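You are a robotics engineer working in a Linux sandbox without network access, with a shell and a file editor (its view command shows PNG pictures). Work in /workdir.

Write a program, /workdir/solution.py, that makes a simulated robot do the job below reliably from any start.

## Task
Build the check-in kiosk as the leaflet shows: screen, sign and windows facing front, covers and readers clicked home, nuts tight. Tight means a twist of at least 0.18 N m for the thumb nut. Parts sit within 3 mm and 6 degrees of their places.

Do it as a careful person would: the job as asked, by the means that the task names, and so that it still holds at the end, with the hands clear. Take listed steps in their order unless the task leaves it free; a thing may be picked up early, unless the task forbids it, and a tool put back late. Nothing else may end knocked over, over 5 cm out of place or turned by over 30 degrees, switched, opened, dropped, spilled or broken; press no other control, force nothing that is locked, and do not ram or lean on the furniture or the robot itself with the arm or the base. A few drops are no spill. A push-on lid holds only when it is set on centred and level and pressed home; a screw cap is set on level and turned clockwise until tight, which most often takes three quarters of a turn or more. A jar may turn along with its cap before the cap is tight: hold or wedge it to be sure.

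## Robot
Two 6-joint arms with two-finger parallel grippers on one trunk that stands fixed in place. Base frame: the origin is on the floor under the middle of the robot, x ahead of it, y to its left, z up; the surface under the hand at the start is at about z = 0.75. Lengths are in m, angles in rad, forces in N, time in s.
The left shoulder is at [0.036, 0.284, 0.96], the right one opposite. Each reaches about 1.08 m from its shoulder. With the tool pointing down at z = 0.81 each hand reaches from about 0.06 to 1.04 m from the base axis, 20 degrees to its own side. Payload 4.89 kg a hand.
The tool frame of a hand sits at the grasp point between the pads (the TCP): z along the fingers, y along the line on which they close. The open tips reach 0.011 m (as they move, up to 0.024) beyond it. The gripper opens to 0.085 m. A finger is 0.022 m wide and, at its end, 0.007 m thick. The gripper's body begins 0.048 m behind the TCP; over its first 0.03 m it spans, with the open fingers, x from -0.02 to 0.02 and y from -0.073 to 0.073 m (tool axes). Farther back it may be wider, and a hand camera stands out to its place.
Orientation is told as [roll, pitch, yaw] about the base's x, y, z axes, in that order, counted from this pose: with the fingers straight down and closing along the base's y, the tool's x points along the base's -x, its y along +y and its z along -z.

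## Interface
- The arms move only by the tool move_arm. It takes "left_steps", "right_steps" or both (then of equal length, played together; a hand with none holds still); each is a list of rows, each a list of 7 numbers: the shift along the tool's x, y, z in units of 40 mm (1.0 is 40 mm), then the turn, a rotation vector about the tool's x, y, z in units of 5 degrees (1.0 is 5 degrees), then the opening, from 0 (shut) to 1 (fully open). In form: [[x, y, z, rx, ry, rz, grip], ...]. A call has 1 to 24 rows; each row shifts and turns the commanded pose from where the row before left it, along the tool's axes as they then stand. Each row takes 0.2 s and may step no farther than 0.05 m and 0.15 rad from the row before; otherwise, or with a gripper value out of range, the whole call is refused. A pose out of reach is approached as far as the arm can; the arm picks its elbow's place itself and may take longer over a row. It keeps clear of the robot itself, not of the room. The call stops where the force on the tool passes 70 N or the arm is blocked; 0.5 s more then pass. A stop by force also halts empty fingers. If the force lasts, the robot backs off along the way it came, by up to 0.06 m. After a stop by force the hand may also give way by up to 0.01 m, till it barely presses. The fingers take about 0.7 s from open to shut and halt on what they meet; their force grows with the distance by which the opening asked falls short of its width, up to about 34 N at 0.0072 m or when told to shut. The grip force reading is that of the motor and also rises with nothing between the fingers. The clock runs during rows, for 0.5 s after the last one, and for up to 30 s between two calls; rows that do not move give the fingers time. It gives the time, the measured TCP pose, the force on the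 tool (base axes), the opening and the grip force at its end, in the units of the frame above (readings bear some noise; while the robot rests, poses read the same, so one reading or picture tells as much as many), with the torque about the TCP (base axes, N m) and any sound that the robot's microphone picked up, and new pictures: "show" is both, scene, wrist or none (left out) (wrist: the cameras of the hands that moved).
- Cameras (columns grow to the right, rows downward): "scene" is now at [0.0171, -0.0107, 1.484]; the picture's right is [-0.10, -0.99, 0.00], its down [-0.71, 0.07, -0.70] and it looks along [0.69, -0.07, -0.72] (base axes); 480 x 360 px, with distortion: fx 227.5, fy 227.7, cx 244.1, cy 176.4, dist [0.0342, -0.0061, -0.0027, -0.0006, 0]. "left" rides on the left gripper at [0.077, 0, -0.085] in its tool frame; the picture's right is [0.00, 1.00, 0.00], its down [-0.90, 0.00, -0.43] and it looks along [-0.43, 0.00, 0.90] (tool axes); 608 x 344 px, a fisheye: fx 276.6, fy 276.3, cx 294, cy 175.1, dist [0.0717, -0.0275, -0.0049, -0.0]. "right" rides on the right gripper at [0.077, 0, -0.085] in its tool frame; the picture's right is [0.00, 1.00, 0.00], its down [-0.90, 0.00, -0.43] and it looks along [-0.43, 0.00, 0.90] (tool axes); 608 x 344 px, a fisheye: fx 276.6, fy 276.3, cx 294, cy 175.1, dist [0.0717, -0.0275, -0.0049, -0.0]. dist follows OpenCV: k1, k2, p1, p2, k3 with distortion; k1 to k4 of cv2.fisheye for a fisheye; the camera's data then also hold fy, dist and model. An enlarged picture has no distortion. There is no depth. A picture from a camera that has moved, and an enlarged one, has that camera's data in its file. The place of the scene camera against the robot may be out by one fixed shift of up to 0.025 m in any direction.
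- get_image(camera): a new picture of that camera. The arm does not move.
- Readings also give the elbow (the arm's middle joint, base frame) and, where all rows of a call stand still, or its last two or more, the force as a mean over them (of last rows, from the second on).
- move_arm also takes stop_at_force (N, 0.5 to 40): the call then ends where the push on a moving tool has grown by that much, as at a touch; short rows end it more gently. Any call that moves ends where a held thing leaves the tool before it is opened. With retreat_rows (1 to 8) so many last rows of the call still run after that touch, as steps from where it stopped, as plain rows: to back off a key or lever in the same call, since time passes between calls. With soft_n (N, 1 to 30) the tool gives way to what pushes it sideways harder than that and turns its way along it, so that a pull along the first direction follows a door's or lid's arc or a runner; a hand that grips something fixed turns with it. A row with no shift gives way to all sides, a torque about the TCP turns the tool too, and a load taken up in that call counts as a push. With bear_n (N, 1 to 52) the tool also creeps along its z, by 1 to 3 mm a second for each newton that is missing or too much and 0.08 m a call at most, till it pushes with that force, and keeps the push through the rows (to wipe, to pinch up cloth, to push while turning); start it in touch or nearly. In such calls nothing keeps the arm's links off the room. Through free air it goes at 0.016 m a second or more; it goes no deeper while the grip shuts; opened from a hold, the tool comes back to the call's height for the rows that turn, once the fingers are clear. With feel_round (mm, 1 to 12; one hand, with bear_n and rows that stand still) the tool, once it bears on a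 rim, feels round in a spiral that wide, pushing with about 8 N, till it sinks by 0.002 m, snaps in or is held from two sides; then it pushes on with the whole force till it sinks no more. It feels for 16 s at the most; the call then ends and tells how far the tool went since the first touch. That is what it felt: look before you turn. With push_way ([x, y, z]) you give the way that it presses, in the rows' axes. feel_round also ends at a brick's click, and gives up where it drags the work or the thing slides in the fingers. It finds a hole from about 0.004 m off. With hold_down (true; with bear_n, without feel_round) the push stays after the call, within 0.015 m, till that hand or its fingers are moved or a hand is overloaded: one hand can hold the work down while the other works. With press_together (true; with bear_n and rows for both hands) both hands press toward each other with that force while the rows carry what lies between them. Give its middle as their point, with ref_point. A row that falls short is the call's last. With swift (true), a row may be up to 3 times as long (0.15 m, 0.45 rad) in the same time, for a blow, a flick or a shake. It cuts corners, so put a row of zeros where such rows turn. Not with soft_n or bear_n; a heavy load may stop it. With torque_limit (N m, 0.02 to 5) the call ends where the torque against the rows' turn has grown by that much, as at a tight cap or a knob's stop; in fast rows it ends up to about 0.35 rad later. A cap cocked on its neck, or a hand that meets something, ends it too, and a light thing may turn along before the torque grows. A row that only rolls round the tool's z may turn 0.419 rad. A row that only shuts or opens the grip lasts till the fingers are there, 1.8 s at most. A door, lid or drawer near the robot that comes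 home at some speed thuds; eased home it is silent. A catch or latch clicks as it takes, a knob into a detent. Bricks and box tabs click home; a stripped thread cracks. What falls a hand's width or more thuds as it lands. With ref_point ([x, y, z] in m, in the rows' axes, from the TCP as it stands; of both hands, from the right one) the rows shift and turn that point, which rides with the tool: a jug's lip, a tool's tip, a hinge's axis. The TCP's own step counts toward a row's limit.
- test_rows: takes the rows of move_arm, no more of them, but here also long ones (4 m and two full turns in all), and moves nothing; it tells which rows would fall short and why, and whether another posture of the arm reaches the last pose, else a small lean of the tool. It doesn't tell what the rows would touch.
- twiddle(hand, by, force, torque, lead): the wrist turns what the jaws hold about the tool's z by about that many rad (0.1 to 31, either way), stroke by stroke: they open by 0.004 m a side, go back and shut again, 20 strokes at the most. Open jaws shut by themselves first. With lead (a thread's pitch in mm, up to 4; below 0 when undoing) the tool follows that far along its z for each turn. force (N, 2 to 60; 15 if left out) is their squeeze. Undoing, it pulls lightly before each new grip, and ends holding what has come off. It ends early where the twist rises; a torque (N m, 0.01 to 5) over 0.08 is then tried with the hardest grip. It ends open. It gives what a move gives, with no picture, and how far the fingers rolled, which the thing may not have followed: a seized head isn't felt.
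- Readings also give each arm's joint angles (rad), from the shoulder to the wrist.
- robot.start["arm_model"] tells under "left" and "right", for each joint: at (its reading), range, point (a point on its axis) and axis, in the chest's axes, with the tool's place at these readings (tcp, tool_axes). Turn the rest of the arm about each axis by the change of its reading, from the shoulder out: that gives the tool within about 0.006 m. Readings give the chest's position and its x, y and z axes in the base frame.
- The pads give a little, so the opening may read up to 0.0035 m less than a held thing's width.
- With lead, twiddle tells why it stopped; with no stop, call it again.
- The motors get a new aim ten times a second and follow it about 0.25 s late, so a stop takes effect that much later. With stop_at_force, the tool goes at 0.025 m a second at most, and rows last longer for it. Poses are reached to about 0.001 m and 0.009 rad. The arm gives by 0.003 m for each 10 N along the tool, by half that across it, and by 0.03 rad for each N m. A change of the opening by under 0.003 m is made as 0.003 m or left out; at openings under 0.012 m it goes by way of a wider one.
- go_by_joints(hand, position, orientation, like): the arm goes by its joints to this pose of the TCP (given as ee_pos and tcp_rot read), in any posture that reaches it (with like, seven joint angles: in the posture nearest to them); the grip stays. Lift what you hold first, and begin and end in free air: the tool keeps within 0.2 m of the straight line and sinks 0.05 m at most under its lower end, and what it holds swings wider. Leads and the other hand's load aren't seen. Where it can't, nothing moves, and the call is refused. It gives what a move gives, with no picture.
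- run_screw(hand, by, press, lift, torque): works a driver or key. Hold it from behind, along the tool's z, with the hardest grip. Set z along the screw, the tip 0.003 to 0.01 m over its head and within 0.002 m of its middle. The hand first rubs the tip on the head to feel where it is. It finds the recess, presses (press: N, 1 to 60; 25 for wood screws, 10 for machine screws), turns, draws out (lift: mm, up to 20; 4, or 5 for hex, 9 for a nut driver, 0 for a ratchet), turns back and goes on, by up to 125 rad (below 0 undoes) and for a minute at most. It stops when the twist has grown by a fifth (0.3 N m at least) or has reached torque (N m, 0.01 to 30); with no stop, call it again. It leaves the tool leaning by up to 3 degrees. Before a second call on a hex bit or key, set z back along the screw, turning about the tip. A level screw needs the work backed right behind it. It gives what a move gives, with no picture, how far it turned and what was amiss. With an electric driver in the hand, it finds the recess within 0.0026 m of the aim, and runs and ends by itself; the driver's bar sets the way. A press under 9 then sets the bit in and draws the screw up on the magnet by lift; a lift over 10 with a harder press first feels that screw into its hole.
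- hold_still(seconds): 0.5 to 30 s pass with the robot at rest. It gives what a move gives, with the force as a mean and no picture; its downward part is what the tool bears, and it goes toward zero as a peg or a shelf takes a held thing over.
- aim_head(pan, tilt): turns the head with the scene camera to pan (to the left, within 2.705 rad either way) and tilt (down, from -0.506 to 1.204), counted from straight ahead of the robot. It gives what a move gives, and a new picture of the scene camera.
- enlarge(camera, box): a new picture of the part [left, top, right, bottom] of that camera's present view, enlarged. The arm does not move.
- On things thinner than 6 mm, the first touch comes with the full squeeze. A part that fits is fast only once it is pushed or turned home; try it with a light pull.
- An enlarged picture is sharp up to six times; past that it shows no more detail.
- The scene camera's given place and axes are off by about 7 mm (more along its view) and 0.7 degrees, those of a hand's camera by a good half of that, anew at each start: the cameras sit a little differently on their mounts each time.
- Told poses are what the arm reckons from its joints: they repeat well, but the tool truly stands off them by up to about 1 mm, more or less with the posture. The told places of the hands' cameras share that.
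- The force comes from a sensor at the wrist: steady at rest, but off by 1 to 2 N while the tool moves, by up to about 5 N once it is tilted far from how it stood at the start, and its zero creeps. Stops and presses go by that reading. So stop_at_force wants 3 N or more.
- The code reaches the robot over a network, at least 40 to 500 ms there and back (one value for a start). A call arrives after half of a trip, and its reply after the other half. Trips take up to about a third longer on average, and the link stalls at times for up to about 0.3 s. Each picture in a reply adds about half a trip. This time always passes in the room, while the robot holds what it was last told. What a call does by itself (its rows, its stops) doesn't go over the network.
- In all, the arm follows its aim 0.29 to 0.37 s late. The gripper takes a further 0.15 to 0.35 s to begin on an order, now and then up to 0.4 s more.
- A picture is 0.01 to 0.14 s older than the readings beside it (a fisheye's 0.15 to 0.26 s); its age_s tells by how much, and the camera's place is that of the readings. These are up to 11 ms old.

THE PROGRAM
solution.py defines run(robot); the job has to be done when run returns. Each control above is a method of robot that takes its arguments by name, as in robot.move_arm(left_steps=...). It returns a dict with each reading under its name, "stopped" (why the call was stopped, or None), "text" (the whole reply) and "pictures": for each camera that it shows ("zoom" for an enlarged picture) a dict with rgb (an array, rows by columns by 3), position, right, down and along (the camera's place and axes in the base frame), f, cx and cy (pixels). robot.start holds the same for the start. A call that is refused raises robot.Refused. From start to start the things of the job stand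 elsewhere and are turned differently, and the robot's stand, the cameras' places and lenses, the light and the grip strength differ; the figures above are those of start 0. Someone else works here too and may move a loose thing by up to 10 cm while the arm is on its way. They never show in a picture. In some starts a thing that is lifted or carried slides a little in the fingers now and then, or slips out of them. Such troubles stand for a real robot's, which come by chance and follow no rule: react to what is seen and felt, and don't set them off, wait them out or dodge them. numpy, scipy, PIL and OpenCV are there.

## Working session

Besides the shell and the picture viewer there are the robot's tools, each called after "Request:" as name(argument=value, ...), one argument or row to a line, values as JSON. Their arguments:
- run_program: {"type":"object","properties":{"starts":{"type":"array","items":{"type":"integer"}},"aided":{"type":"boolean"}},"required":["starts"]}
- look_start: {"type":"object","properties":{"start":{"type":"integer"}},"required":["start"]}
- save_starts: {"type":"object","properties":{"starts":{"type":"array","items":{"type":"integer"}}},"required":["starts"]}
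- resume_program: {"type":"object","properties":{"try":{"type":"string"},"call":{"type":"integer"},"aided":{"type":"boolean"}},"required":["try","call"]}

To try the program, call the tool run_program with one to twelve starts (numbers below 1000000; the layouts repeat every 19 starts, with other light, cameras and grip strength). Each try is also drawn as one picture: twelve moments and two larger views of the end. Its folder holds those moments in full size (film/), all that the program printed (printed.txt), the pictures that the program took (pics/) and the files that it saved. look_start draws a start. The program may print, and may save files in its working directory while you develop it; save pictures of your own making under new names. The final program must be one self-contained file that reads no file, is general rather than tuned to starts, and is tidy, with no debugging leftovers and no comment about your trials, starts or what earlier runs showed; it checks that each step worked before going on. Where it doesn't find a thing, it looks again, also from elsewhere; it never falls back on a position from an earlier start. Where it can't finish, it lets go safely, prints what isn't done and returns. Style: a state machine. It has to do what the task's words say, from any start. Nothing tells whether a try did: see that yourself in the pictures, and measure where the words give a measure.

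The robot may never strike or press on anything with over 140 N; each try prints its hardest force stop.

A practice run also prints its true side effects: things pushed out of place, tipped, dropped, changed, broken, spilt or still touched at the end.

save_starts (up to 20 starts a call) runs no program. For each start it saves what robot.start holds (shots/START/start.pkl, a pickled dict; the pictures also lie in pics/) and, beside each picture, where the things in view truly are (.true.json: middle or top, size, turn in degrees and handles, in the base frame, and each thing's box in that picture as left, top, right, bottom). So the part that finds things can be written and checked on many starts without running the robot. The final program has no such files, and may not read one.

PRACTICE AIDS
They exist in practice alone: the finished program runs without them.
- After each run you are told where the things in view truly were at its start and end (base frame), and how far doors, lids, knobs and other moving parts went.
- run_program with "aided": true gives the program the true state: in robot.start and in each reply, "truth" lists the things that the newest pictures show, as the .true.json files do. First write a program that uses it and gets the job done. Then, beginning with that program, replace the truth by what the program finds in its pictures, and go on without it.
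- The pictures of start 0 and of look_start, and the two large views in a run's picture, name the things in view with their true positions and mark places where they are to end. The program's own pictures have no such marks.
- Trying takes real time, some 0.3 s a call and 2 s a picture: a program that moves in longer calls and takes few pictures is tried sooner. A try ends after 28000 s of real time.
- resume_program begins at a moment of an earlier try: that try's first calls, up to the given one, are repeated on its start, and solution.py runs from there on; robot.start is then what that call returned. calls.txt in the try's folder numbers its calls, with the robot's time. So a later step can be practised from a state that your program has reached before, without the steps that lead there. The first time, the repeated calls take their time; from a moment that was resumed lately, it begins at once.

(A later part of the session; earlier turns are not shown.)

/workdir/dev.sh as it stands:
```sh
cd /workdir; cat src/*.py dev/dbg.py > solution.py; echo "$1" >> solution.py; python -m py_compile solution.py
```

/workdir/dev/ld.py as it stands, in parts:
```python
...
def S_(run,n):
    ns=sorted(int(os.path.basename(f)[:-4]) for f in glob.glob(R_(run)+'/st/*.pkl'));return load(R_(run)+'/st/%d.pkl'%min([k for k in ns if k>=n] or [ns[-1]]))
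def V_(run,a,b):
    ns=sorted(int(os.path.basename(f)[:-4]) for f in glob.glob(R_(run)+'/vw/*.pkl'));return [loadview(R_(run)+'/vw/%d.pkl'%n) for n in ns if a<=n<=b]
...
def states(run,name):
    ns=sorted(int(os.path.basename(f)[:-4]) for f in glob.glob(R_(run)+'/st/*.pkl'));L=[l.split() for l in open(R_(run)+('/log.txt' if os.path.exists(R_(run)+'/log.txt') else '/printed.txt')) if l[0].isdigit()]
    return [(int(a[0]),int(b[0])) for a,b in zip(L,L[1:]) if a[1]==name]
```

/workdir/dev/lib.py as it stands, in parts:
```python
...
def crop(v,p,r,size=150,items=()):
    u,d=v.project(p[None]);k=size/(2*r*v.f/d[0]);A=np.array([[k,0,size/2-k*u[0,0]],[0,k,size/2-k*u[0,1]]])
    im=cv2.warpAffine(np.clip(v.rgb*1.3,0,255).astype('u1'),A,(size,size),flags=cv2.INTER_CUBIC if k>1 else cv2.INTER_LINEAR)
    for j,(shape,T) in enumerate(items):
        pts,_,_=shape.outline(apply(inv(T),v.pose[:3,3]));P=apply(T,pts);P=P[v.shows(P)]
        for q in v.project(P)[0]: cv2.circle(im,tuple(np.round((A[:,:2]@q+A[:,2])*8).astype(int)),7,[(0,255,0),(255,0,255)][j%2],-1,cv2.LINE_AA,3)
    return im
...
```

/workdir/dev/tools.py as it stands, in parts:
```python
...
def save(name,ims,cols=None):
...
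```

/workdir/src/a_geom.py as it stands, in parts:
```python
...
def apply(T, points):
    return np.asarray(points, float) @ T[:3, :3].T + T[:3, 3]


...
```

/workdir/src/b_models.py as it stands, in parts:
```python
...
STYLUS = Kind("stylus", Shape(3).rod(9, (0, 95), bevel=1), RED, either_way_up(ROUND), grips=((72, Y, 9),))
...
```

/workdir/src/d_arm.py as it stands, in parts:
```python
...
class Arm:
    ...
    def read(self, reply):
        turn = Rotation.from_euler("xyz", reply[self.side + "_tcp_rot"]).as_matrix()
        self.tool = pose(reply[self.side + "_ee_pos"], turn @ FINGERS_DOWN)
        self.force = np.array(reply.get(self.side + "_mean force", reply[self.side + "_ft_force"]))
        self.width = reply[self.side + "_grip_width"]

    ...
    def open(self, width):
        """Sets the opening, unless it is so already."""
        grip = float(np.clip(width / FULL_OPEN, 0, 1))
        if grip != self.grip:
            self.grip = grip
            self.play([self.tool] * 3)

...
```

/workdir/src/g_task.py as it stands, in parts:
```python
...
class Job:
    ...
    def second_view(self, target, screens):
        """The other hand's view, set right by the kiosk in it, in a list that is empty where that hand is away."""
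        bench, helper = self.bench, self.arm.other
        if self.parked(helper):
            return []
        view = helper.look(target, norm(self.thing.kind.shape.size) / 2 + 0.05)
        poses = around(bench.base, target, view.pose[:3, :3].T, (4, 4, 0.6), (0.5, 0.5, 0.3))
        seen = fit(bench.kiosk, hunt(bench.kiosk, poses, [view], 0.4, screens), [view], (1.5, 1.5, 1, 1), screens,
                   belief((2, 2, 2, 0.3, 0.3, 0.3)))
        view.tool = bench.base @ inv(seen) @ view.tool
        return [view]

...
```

View /workdir/v/a.png

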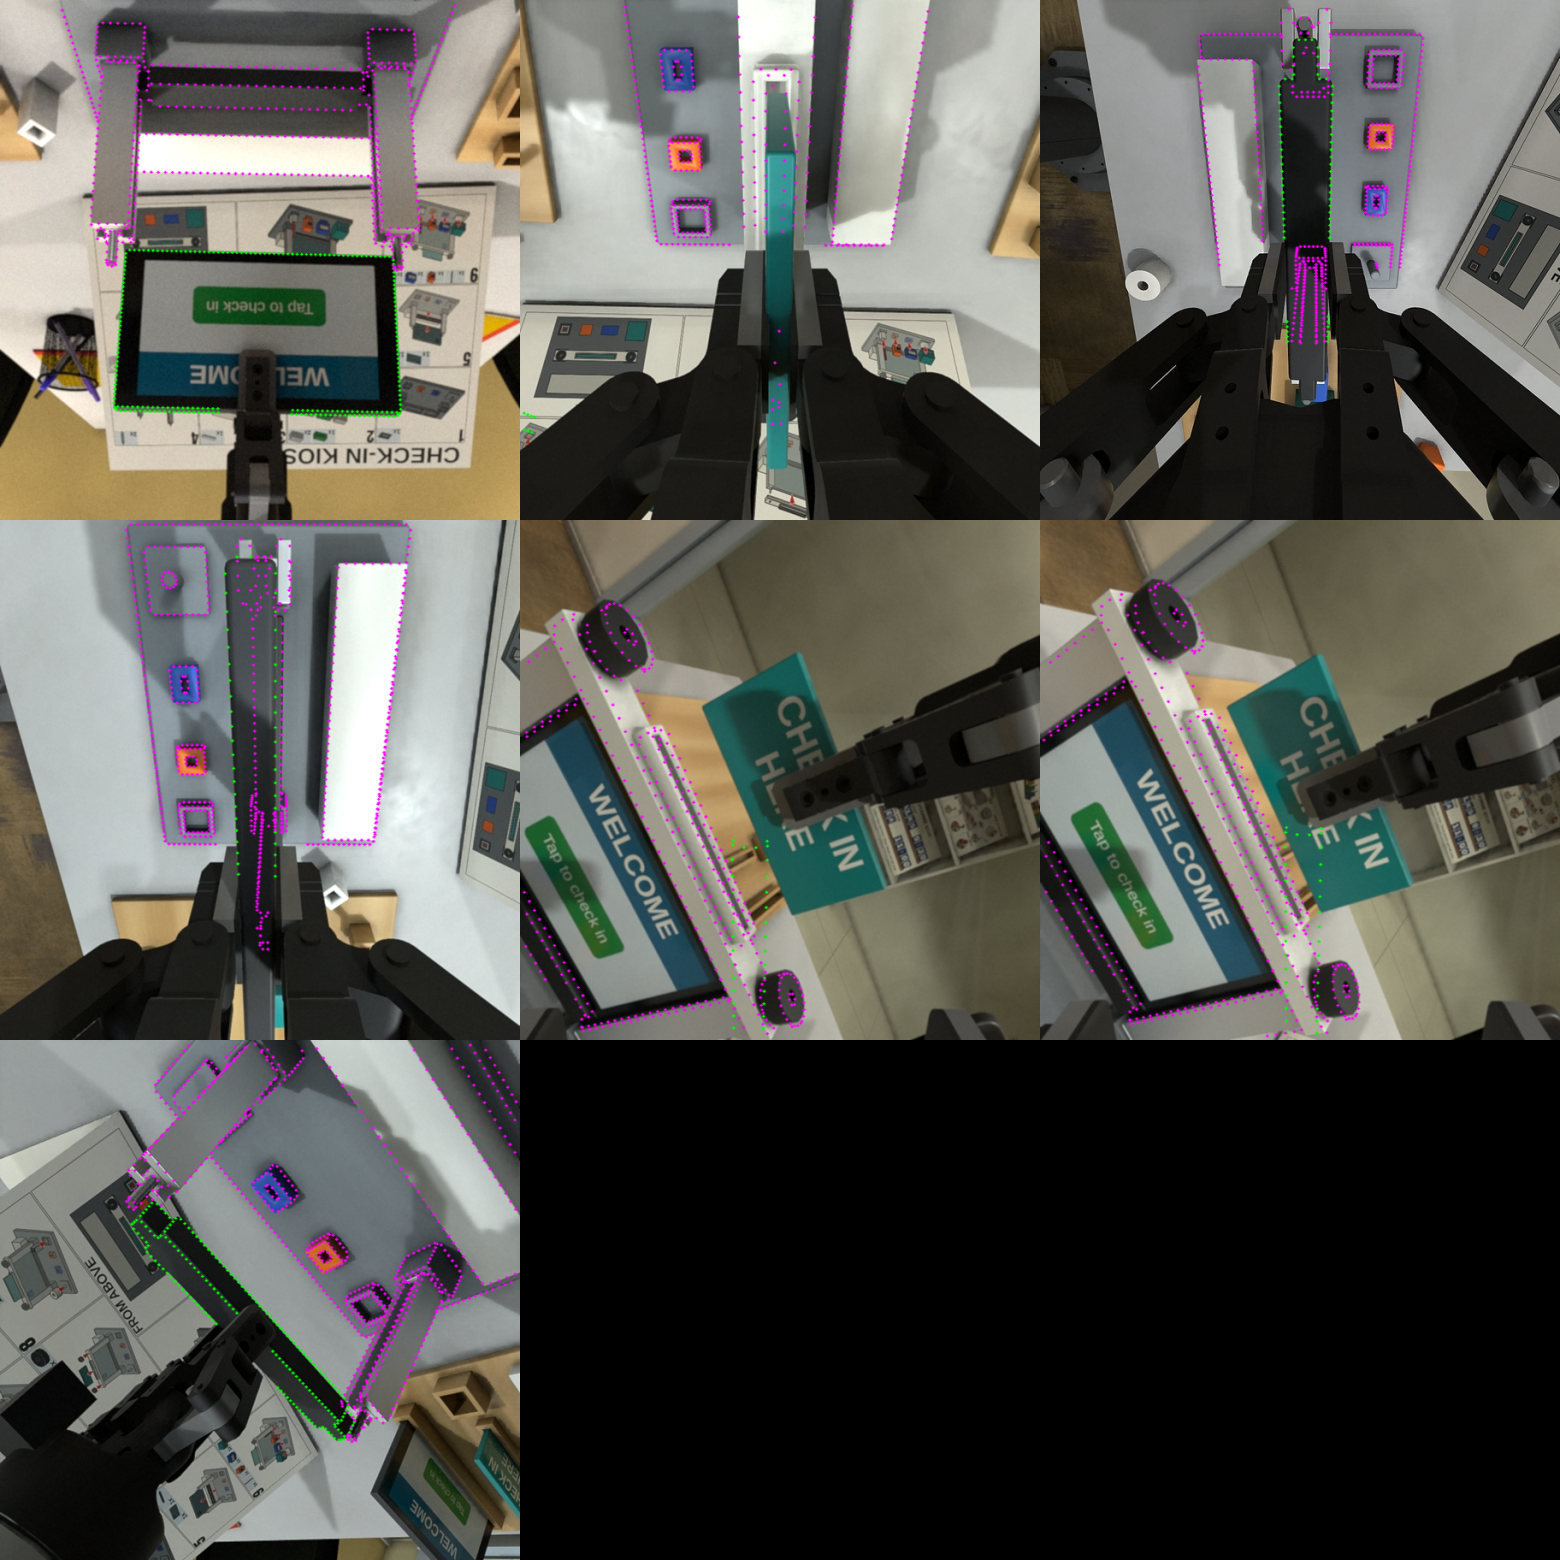

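```bash
cd /workdir && sed -i 's/(4, 4, 0.6), (0.5, 0.5, 0.3))/(6, 6, 0.5), (0.5, 0.5, 0.25))/' src/g_task.py && grep "====" runs/022_start5/log.txt | tail -2 && ./dev.sh 'RESUME=("022_start5",306);UNTIL=10'; ls runs/022_start5/st | tr '\n' ' ' | grep -o "3[01][0-9].pkl"
```

```text
308 NEXT ==== sill t=650 real=508 cpu=102
338 NEXT ==== tablet t=723 real=544 cpu=106
300.pkl
301.pkl
303.pkl
305.pkl
308.pkl
313.pkl
316.pkl
```

```bash
cd /workdir && ./dev.sh 'RESUME=("022_start5",308);UNTIL=10'
```

```text
(no output)
```

Request:
resume_program(
  try="022_start5",
  call=308,
  aided=true,
)

```text
start 5: the program ran to its end; ended at 1172 s after 154 calls; force stops 0; side effects: none; picture: runs/023_start5/film.png
truly, at the start (base frame, m): kiosk base middle [0.676, -0.044, 0.772], turned -91.0 degrees; ballast block middle [0.524, -0.084, 0.765], turned -35.0 degrees; ballast block middle [0.487, -0.228, 0.769], turned -85.0 degrees; power pack middle [0.591, -0.516, 0.769], turned -110.0 degrees; frame post middle [0.715, 0.358, 0.845], turned -90.0 degrees; frame post middle [0.715, 0.166, 0.845], turned -90.0 degrees; tablet sill middle [0.585, 0.231, 0.767], turned 92.0 degrees; check-in tablet middle [0.78, 0.262, 0.811], turned -90.0 degrees; frame rail middle [0.649, 0.234, 0.769], turned 82.0 degrees; header sign middle [0.715, 0.262, 0.782], turned -90.0 degrees; label roll middle [0.649, -0.525, 0.764], turned -105.0 degrees; stylus holder middle [0.732, -0.218, 0.77], turned 40.0 degrees; stylus middle [0.767, -0.287, 0.806], turned -90.0 degrees; ballast cover middle [0.535, 0.262, 0.777], turned -90.0 degrees; thumb nut middle [0.543, -0.322, 0.766], turned -90.0 degrees; thumb nut middle [0.533, -0.384, 0.766], turned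 -60.0 degrees
truly, at the end (base frame, m): kiosk base middle [0.676, -0.044, 0.772], turned -91.0 degrees; ballast block middle [0.746, 0.024, 0.779], turned 89.0 degrees; ballast block middle [0.743, -0.116, 0.779], turned 88.0 degrees; power pack middle [0.745, -0.046, 0.779], turned -92.0 degrees; frame post middle [0.674, -0.137, 0.85], turned 89.0 degrees; frame post middle [0.679, 0.047, 0.85], turned -92.0 degrees; tablet sill middle [0.677, -0.045, 0.8], turned 89.0 degrees; check-in tablet middle [0.676, -0.045, 0.86], turned -91.0 degrees; frame rail middle [0.677, -0.044, 0.924], turned -91.0 degrees; header sign middle [0.715, 0.262, 0.782], turned -90.0 degrees; label roll middle [0.649, -0.525, 0.764], turned -105.0 degrees; stylus holder middle [0.732, -0.218, 0.77], turned 40.0 degrees; stylus middle [0.767, -0.287, 0.806], turned -90.0 degrees; ballast cover middle [0.744, -0.046, 0.782], turned -91.0 degrees; thumb nut middle [0.679, 0.047, 0.933], turned -90.0 degrees; thumb nut middle [0.533, -0.384, 0.766], turned -60.0 degrees
['427 thumb nut LO PL AP GR CA AL EN TI CH']
[]
END t=1171 real=299 cpu=18
```

```bash
cd /workdir; cut -c1-150 runs/023_start5/log.txt | grep -v "LOOK\|PLAN\|APPRO\|GRASP\|CARRY"
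```

```text
308 NEXT ==== sill t=0 real=0 cpu=0
    follow 0.79>0.84/63 0.24>0.69/174 [ 0.6  0.5 -1.3] [ 0.2 -0.  -0.4] kiosk 0.80/298 0.66/485
    follow 0.79>0.83/63 0.67>0.67/170 [-0.1 -0.   0. ] [ 0.1  0.  -0.1] kiosk 0.79/293 0.67/523
321 ALIGN  base [ 0.8 -0.2  0.4] [-0.  -0.  -0.1]
    #330 move  h=129.7 F=[ 1.  -0.  -0.8] M=[-0.04  0.16  0.02] w=20.0  
    #331 move  h=123.6 F=[ 0.8  0.3 -0.5] M=[-0.06  0.11  0.03] w=20.0  
    #332 move  h=121.6 F=[ 0.5  0.1 -0.4] M=[-0.04  0.08  0.04] w=20.0  
    #333 move  h=121.2 F=[ 0.3  0.1 -0.5] M=[-0.09  0.03  0.02] w=20.0  
    #334 move  h=119.1 F=[ 0.7  0.  -0.5] M=[-0.03  0.09  0.05] w=20.0  
    #335 move  h=116.2 F=[ 0.8 -0.3 -0.5] M=[0.01 0.13 0.04] w=20.0  
    #336 move  h=115.3 F=[ 0.5 -0.2 -0.3] M=[0.01 0.09 0.06] w=20.0  
329 THREAD 
    #337 move stop_at_force=8 h=87.0 F=[ 0.7  0.1 -0.3] M=[-0.05  0.11  0.03] w=20.0  
    #338 move stop_at_force=8 h=58.7 F=[ 0.8  0.4 -0.5] M=[-0.1   0.09  0.04] w=20.0  
    #339 move stop_at_force=8 h=30.4 F=[ 0.2 -0.1 -0.5] M=[-0.03  0.03  0.02] w=20.0  
    #340 move stop_at_force=8 h=2.2 F=[ 0.9 -0.1 -0.2] M=[0.01 0.13 0.06] w=20.0  
    #341 move bear_n=8 h=-0.0 F=[-1.1  0.8  6.5] M=[0.01 0.13 0.  ] w=20.0  
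336 PRESS 
341 RELEASE 
    in_place True [ 0.3 -0.3 -0.1] [0.2 1.4 0. ]
343 CHECK  base [ 0.1  0.  -0.4] [-0.  -0.1  0.1]
346 NEXT ==== tablet t=740 real=49 cpu=4
    follow 0.63>0.84/47 0.26>0.91/219 [ 1.8  0.8 -0.9] [-0.9 -0.1 -0.5] kiosk 0.74/493 0.62/475
    follow 0.84>0.82/48 0.88>0.93/219 [0.2 0.1 0.3] [-0.2 -0.   0. ] kiosk 0.75/509 0.64/487
360 ALIGN  base [-0.3  0.4  0.1] [ 0.  -0.1  0.1]
    #369 move  h=113.5 F=[ 0.2  0.8 -2.3] M=[-0.18  0.05  0.02] w=8.7  
    #370 move  h=108.6 F=[-0.4 -0.3  1.1] M=[ 0.22 -0.02  0.03] w=8.7  
    #371 move  h=111.3 F=[-0.3  0.8 -3. ] M=[-0.14 -0.04  0.03] w=8.7  
    #372 move  h=113.3 F=[-0.3  0.8 -2.8] M=[-0.14 -0.03 -0.01] w=8.7  
    #373 move  h=108.4 F=[ 0.7 -0.4  0.5] M=[0.17 0.09 0.01] w=8.7  
    #374 move  h=111.1 F=[-0.5  0.  -2.8] M=[-0.02 -0.09 -0.01] w=8.7  
    #375 move  h=113.6 F=[-0.4  0.3 -2.7] M=[-0.07 -0.03  0.04] w=8.7  
    #376 move  h=107.5 F=[ 0.4  0.2 -2.4] M=[-0.06  0.06  0.  ] w=8.7  
    #377 move  h=105.0 F=[ 0.6  0.2 -2.6] M=[-0.02  0.03  0.01] w=8.7  
    #378 move  h=105.3 F=[ 0.4 -0.1 -2.8] M=[-0.06 -0.04  0.  ] w=8.7  
    #379 move  h=102.1 F=[ 0.5  0.6 -2.5] M=[-0.13  0.01  0.01] w=8.7  
    #380 move  h=101.4 F=[ 0.5  0.7 -2.1] M=[-0.15  0.01  0.03] w=8.7  
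    #381 move  h=99.0 F=[ 0.9  0.7 -2.4] M=[-0.13  0.13 -0.01] w=8.7  
368 THREAD 
    #382 move stop_at_force=8 h=70.5 F=[ 0.3  0.2 -2.2] M=[-0.04  0.06  0.02] w=8.7  
    #383 move stop_at_force=8 h=42.5 F=[ 0.1  0.2 -1.8] M=[-0.06  0.07  0.04] w=8.7  
    #384 move stop_at_force=8 h=14.6 F=[-0.3  0.6 -2.5] M=[-0.12  0.    0.02] w=8.7  
    #385 move stop_at_force=8 h=1.7 F=[-0.2  0.5 -1.9] M=[-0.14  0.    0.03] w=8.7  
    #386 move bear_n=8 h=-0.5 F=[-1.   1.5  4. ] M=[-0.2   0.09  0.01] w=8.7  
381 PRESS 
386 RELEASE 
    in_place True [ 0.5 -0.4 -0.4] [-0.1 -0.2 -0. ]
388 CHECK  base [ 0.4 -0.1  0.3] [-0.   0.  -0.1]
391 NEXT ==== rail t=844 real=112 cpu=9
    follow 0.69>0.85/225 0.72>0.74/329 [-0.1 -0.4  0.1] [-0.1 -0.1 -0.1] kiosk 0.75/314 0.60/671
    follow 0.84>0.85/217 0.74>0.73/314 [ 0.2 -0.   0.2] [-0.1  0.  -0. ] kiosk 0.80/307 0.60/689
405 ALIGN  base [-0.1 -0.2 -0.2] [ 0.  -0.   0.2]
    #414 move  h=28.6 F=[0.  0.3 0. ] M=[-0.06  0.01  0.03] w=23.9  
    #415 move  h=23.7 F=[ 0.1  0.9 -0.2] M=[-0.19  0.02  0.03] w=23.9  
    #416 move  h=21.3 F=[-0.   0.4 -0.5] M=[-0.08  0.01  0.02] w=23.9  
    #417 move  h=20.7 F=[ 0.2  0.6 -0.4] M=[-0.09  0.    0.02] w=23.9  
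    #418 move  h=18.4 F=[ 0.3  0.8 -0.3] M=[-0.16  0.05  0.01] w=23.9  
    #419 move  h=17.1 F=[ 0.3  0.7 -0.1] M=[-0.13  0.06  0.02] w=23.9  
    #420 move  h=15.0 F=[ 0.8  0.1 -0.7] M=[-0.01  0.08  0.02] w=23.9  
413 THREAD 
    #421 move stop_at_force=8 h=2.3 F=[0.5 0.3 0.1] M=[-0.1   0.06  0.02] w=23.9  
    #422 move bear_n=10 h=-0.5 F=[0.5 1.  7.4] M=[-0.06 -0.03  0.  ] w=23.9  
420 PRESS 
422 RELEASE 
    in_place True [ 0.1  0.4 -0.4] [-0.  -0.4  0. ]
424 CHECK  base [ 0.  -0.1  0.1] [ 0.  -0.  -0.1]
427 NEXT ==== thumb nut t=929 real=161 cpu=14
    follow 0.61>0.70/57 0.52>0.57/61 [-0.4  0.6 -0.1] [0.  0.2 0. ] kiosk 0.67/655 0.75/348
    follow 0.67>0.82/58 0.59>0.53/63 [-0.2 -0.4 -0.2] [ 0.1 -0.3  0. ] kiosk 0.68/123 0.75/352
441 ALIGN  base [ 0.8 -1.3  0. ] [ 0.  -0.1 -0.7]
    #451 move  h=6.0 F=[0.3 0.6 0.3] M=[ 0.17  0.2  -0.03] w=28.1  
450 ENTER 
    #452 move  h=5.7 F=[ 0.5 -0.1  1. ] M=[ 0.01  0.07 -0.03] w=38.0  
    #453 move  h=6.5 F=[ 0.4 -0.2  0.7] M=[ 0.01  0.06 -0.03] w=38.0  
    #454 move  h=6.6 F=[ 0.3 -0.2  0.8] M=[ 0.    0.07 -0.03] w=28.1  
    #455 twid by=31 h=3.9 F=[ 0.2 -0.4  1. ] M=[ 0.01  0.06 -0.05] w=42.1  
    #456 twid by=31 h=3.4 F=[ 0.1 -0.3  0.8] M=[ 0.02  0.01 -0.03] w=42.1  
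    #457 twid by=31 h=3.6 F=[ 0.5 -0.2  0.5] M=[ 0.02  0.1  -0.04] w=42.1 the twist at the wrist rose to the torque asked for 
    #458 move  h=nan F=[ 0.4 -0.4  0.5] M=[ 0.01  0.11 -0.03] w=34.0  
    #459 move  h=nan F=[ 0.1 -0.4  0.8] M=[ 0.01  0.05 -0.03] w=34.0  
451 TIGHTEN 
    in_place True [ 0.1  0.3 -0. ] [-0.2  0.1 -0.3]
459 CHECK  base [ 0.2 -0.2 -0. ] [0.  0.1 0.3]
```

```bash
cd /workdir && cat > dev/x.py <<'E'
exec(open('/workdir/dev/ld.py').read())
ims=[]
for run in ('022_start4','022_start6','021_start15','019_start0'):
    a,b=states(run,'ALIGN')[-1];job,st=S_(run,b);vs=V_(run,a,b)
    own=[v for v in vs if v.camera.side==job.arm.side][0];T=own.tool@job.held
    ims.append(crop(vs[1],apply(T,STYLUS.shape.mid),.06,380))
save('a',ims,4)
E
OMP_NUM_THREADS=1 python dev/x.py
```

```text
(no output)
```

View /workdir/v/a.png

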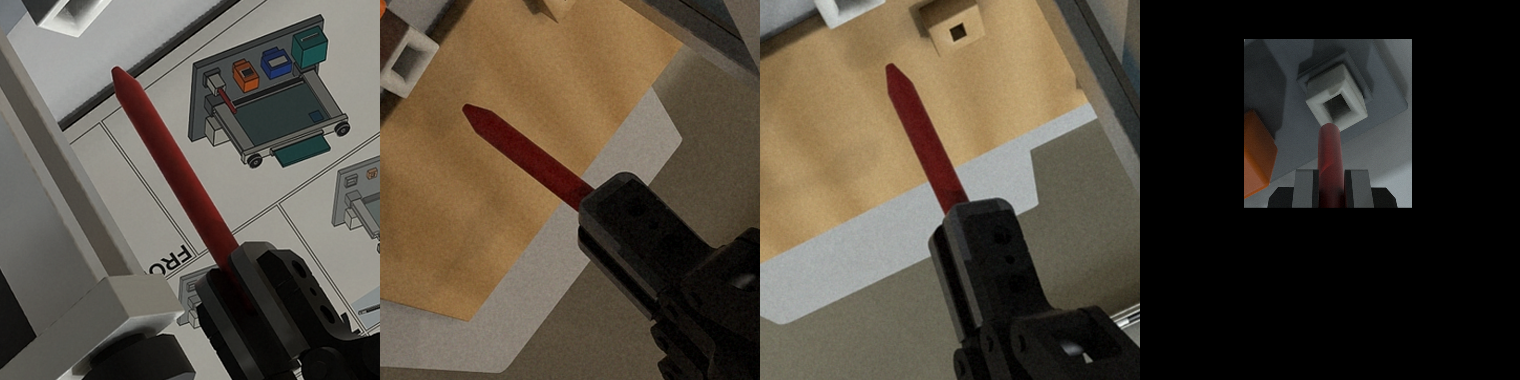

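```bash
cd /workdir; ls; wc src/*.py; cat dev.sh build.sh
```

```text
__pycache__
build.sh
dev
dev.sh
mont.py
pics
runs
shots
show.py
solution.py
src
start0
v
  252  1256  9962 src/a_geom.py
  223  1479 11019 src/b_models.py
  419  2830 21698 src/c_vision.py
  169  1005  7968 src/d_arm.py
   91   463  4113 src/e_bench.py
  241  1530 11815 src/f_plan.py
  511  2613 23714 src/g_task.py
 1906 11176 90289 total
cd /workdir; cat src/*.py dev/dbg.py > solution.py; echo "$1" >> solution.py; python -m py_compile solution.py
cat /workdir/src/*.py > /workdir/solution.py
```

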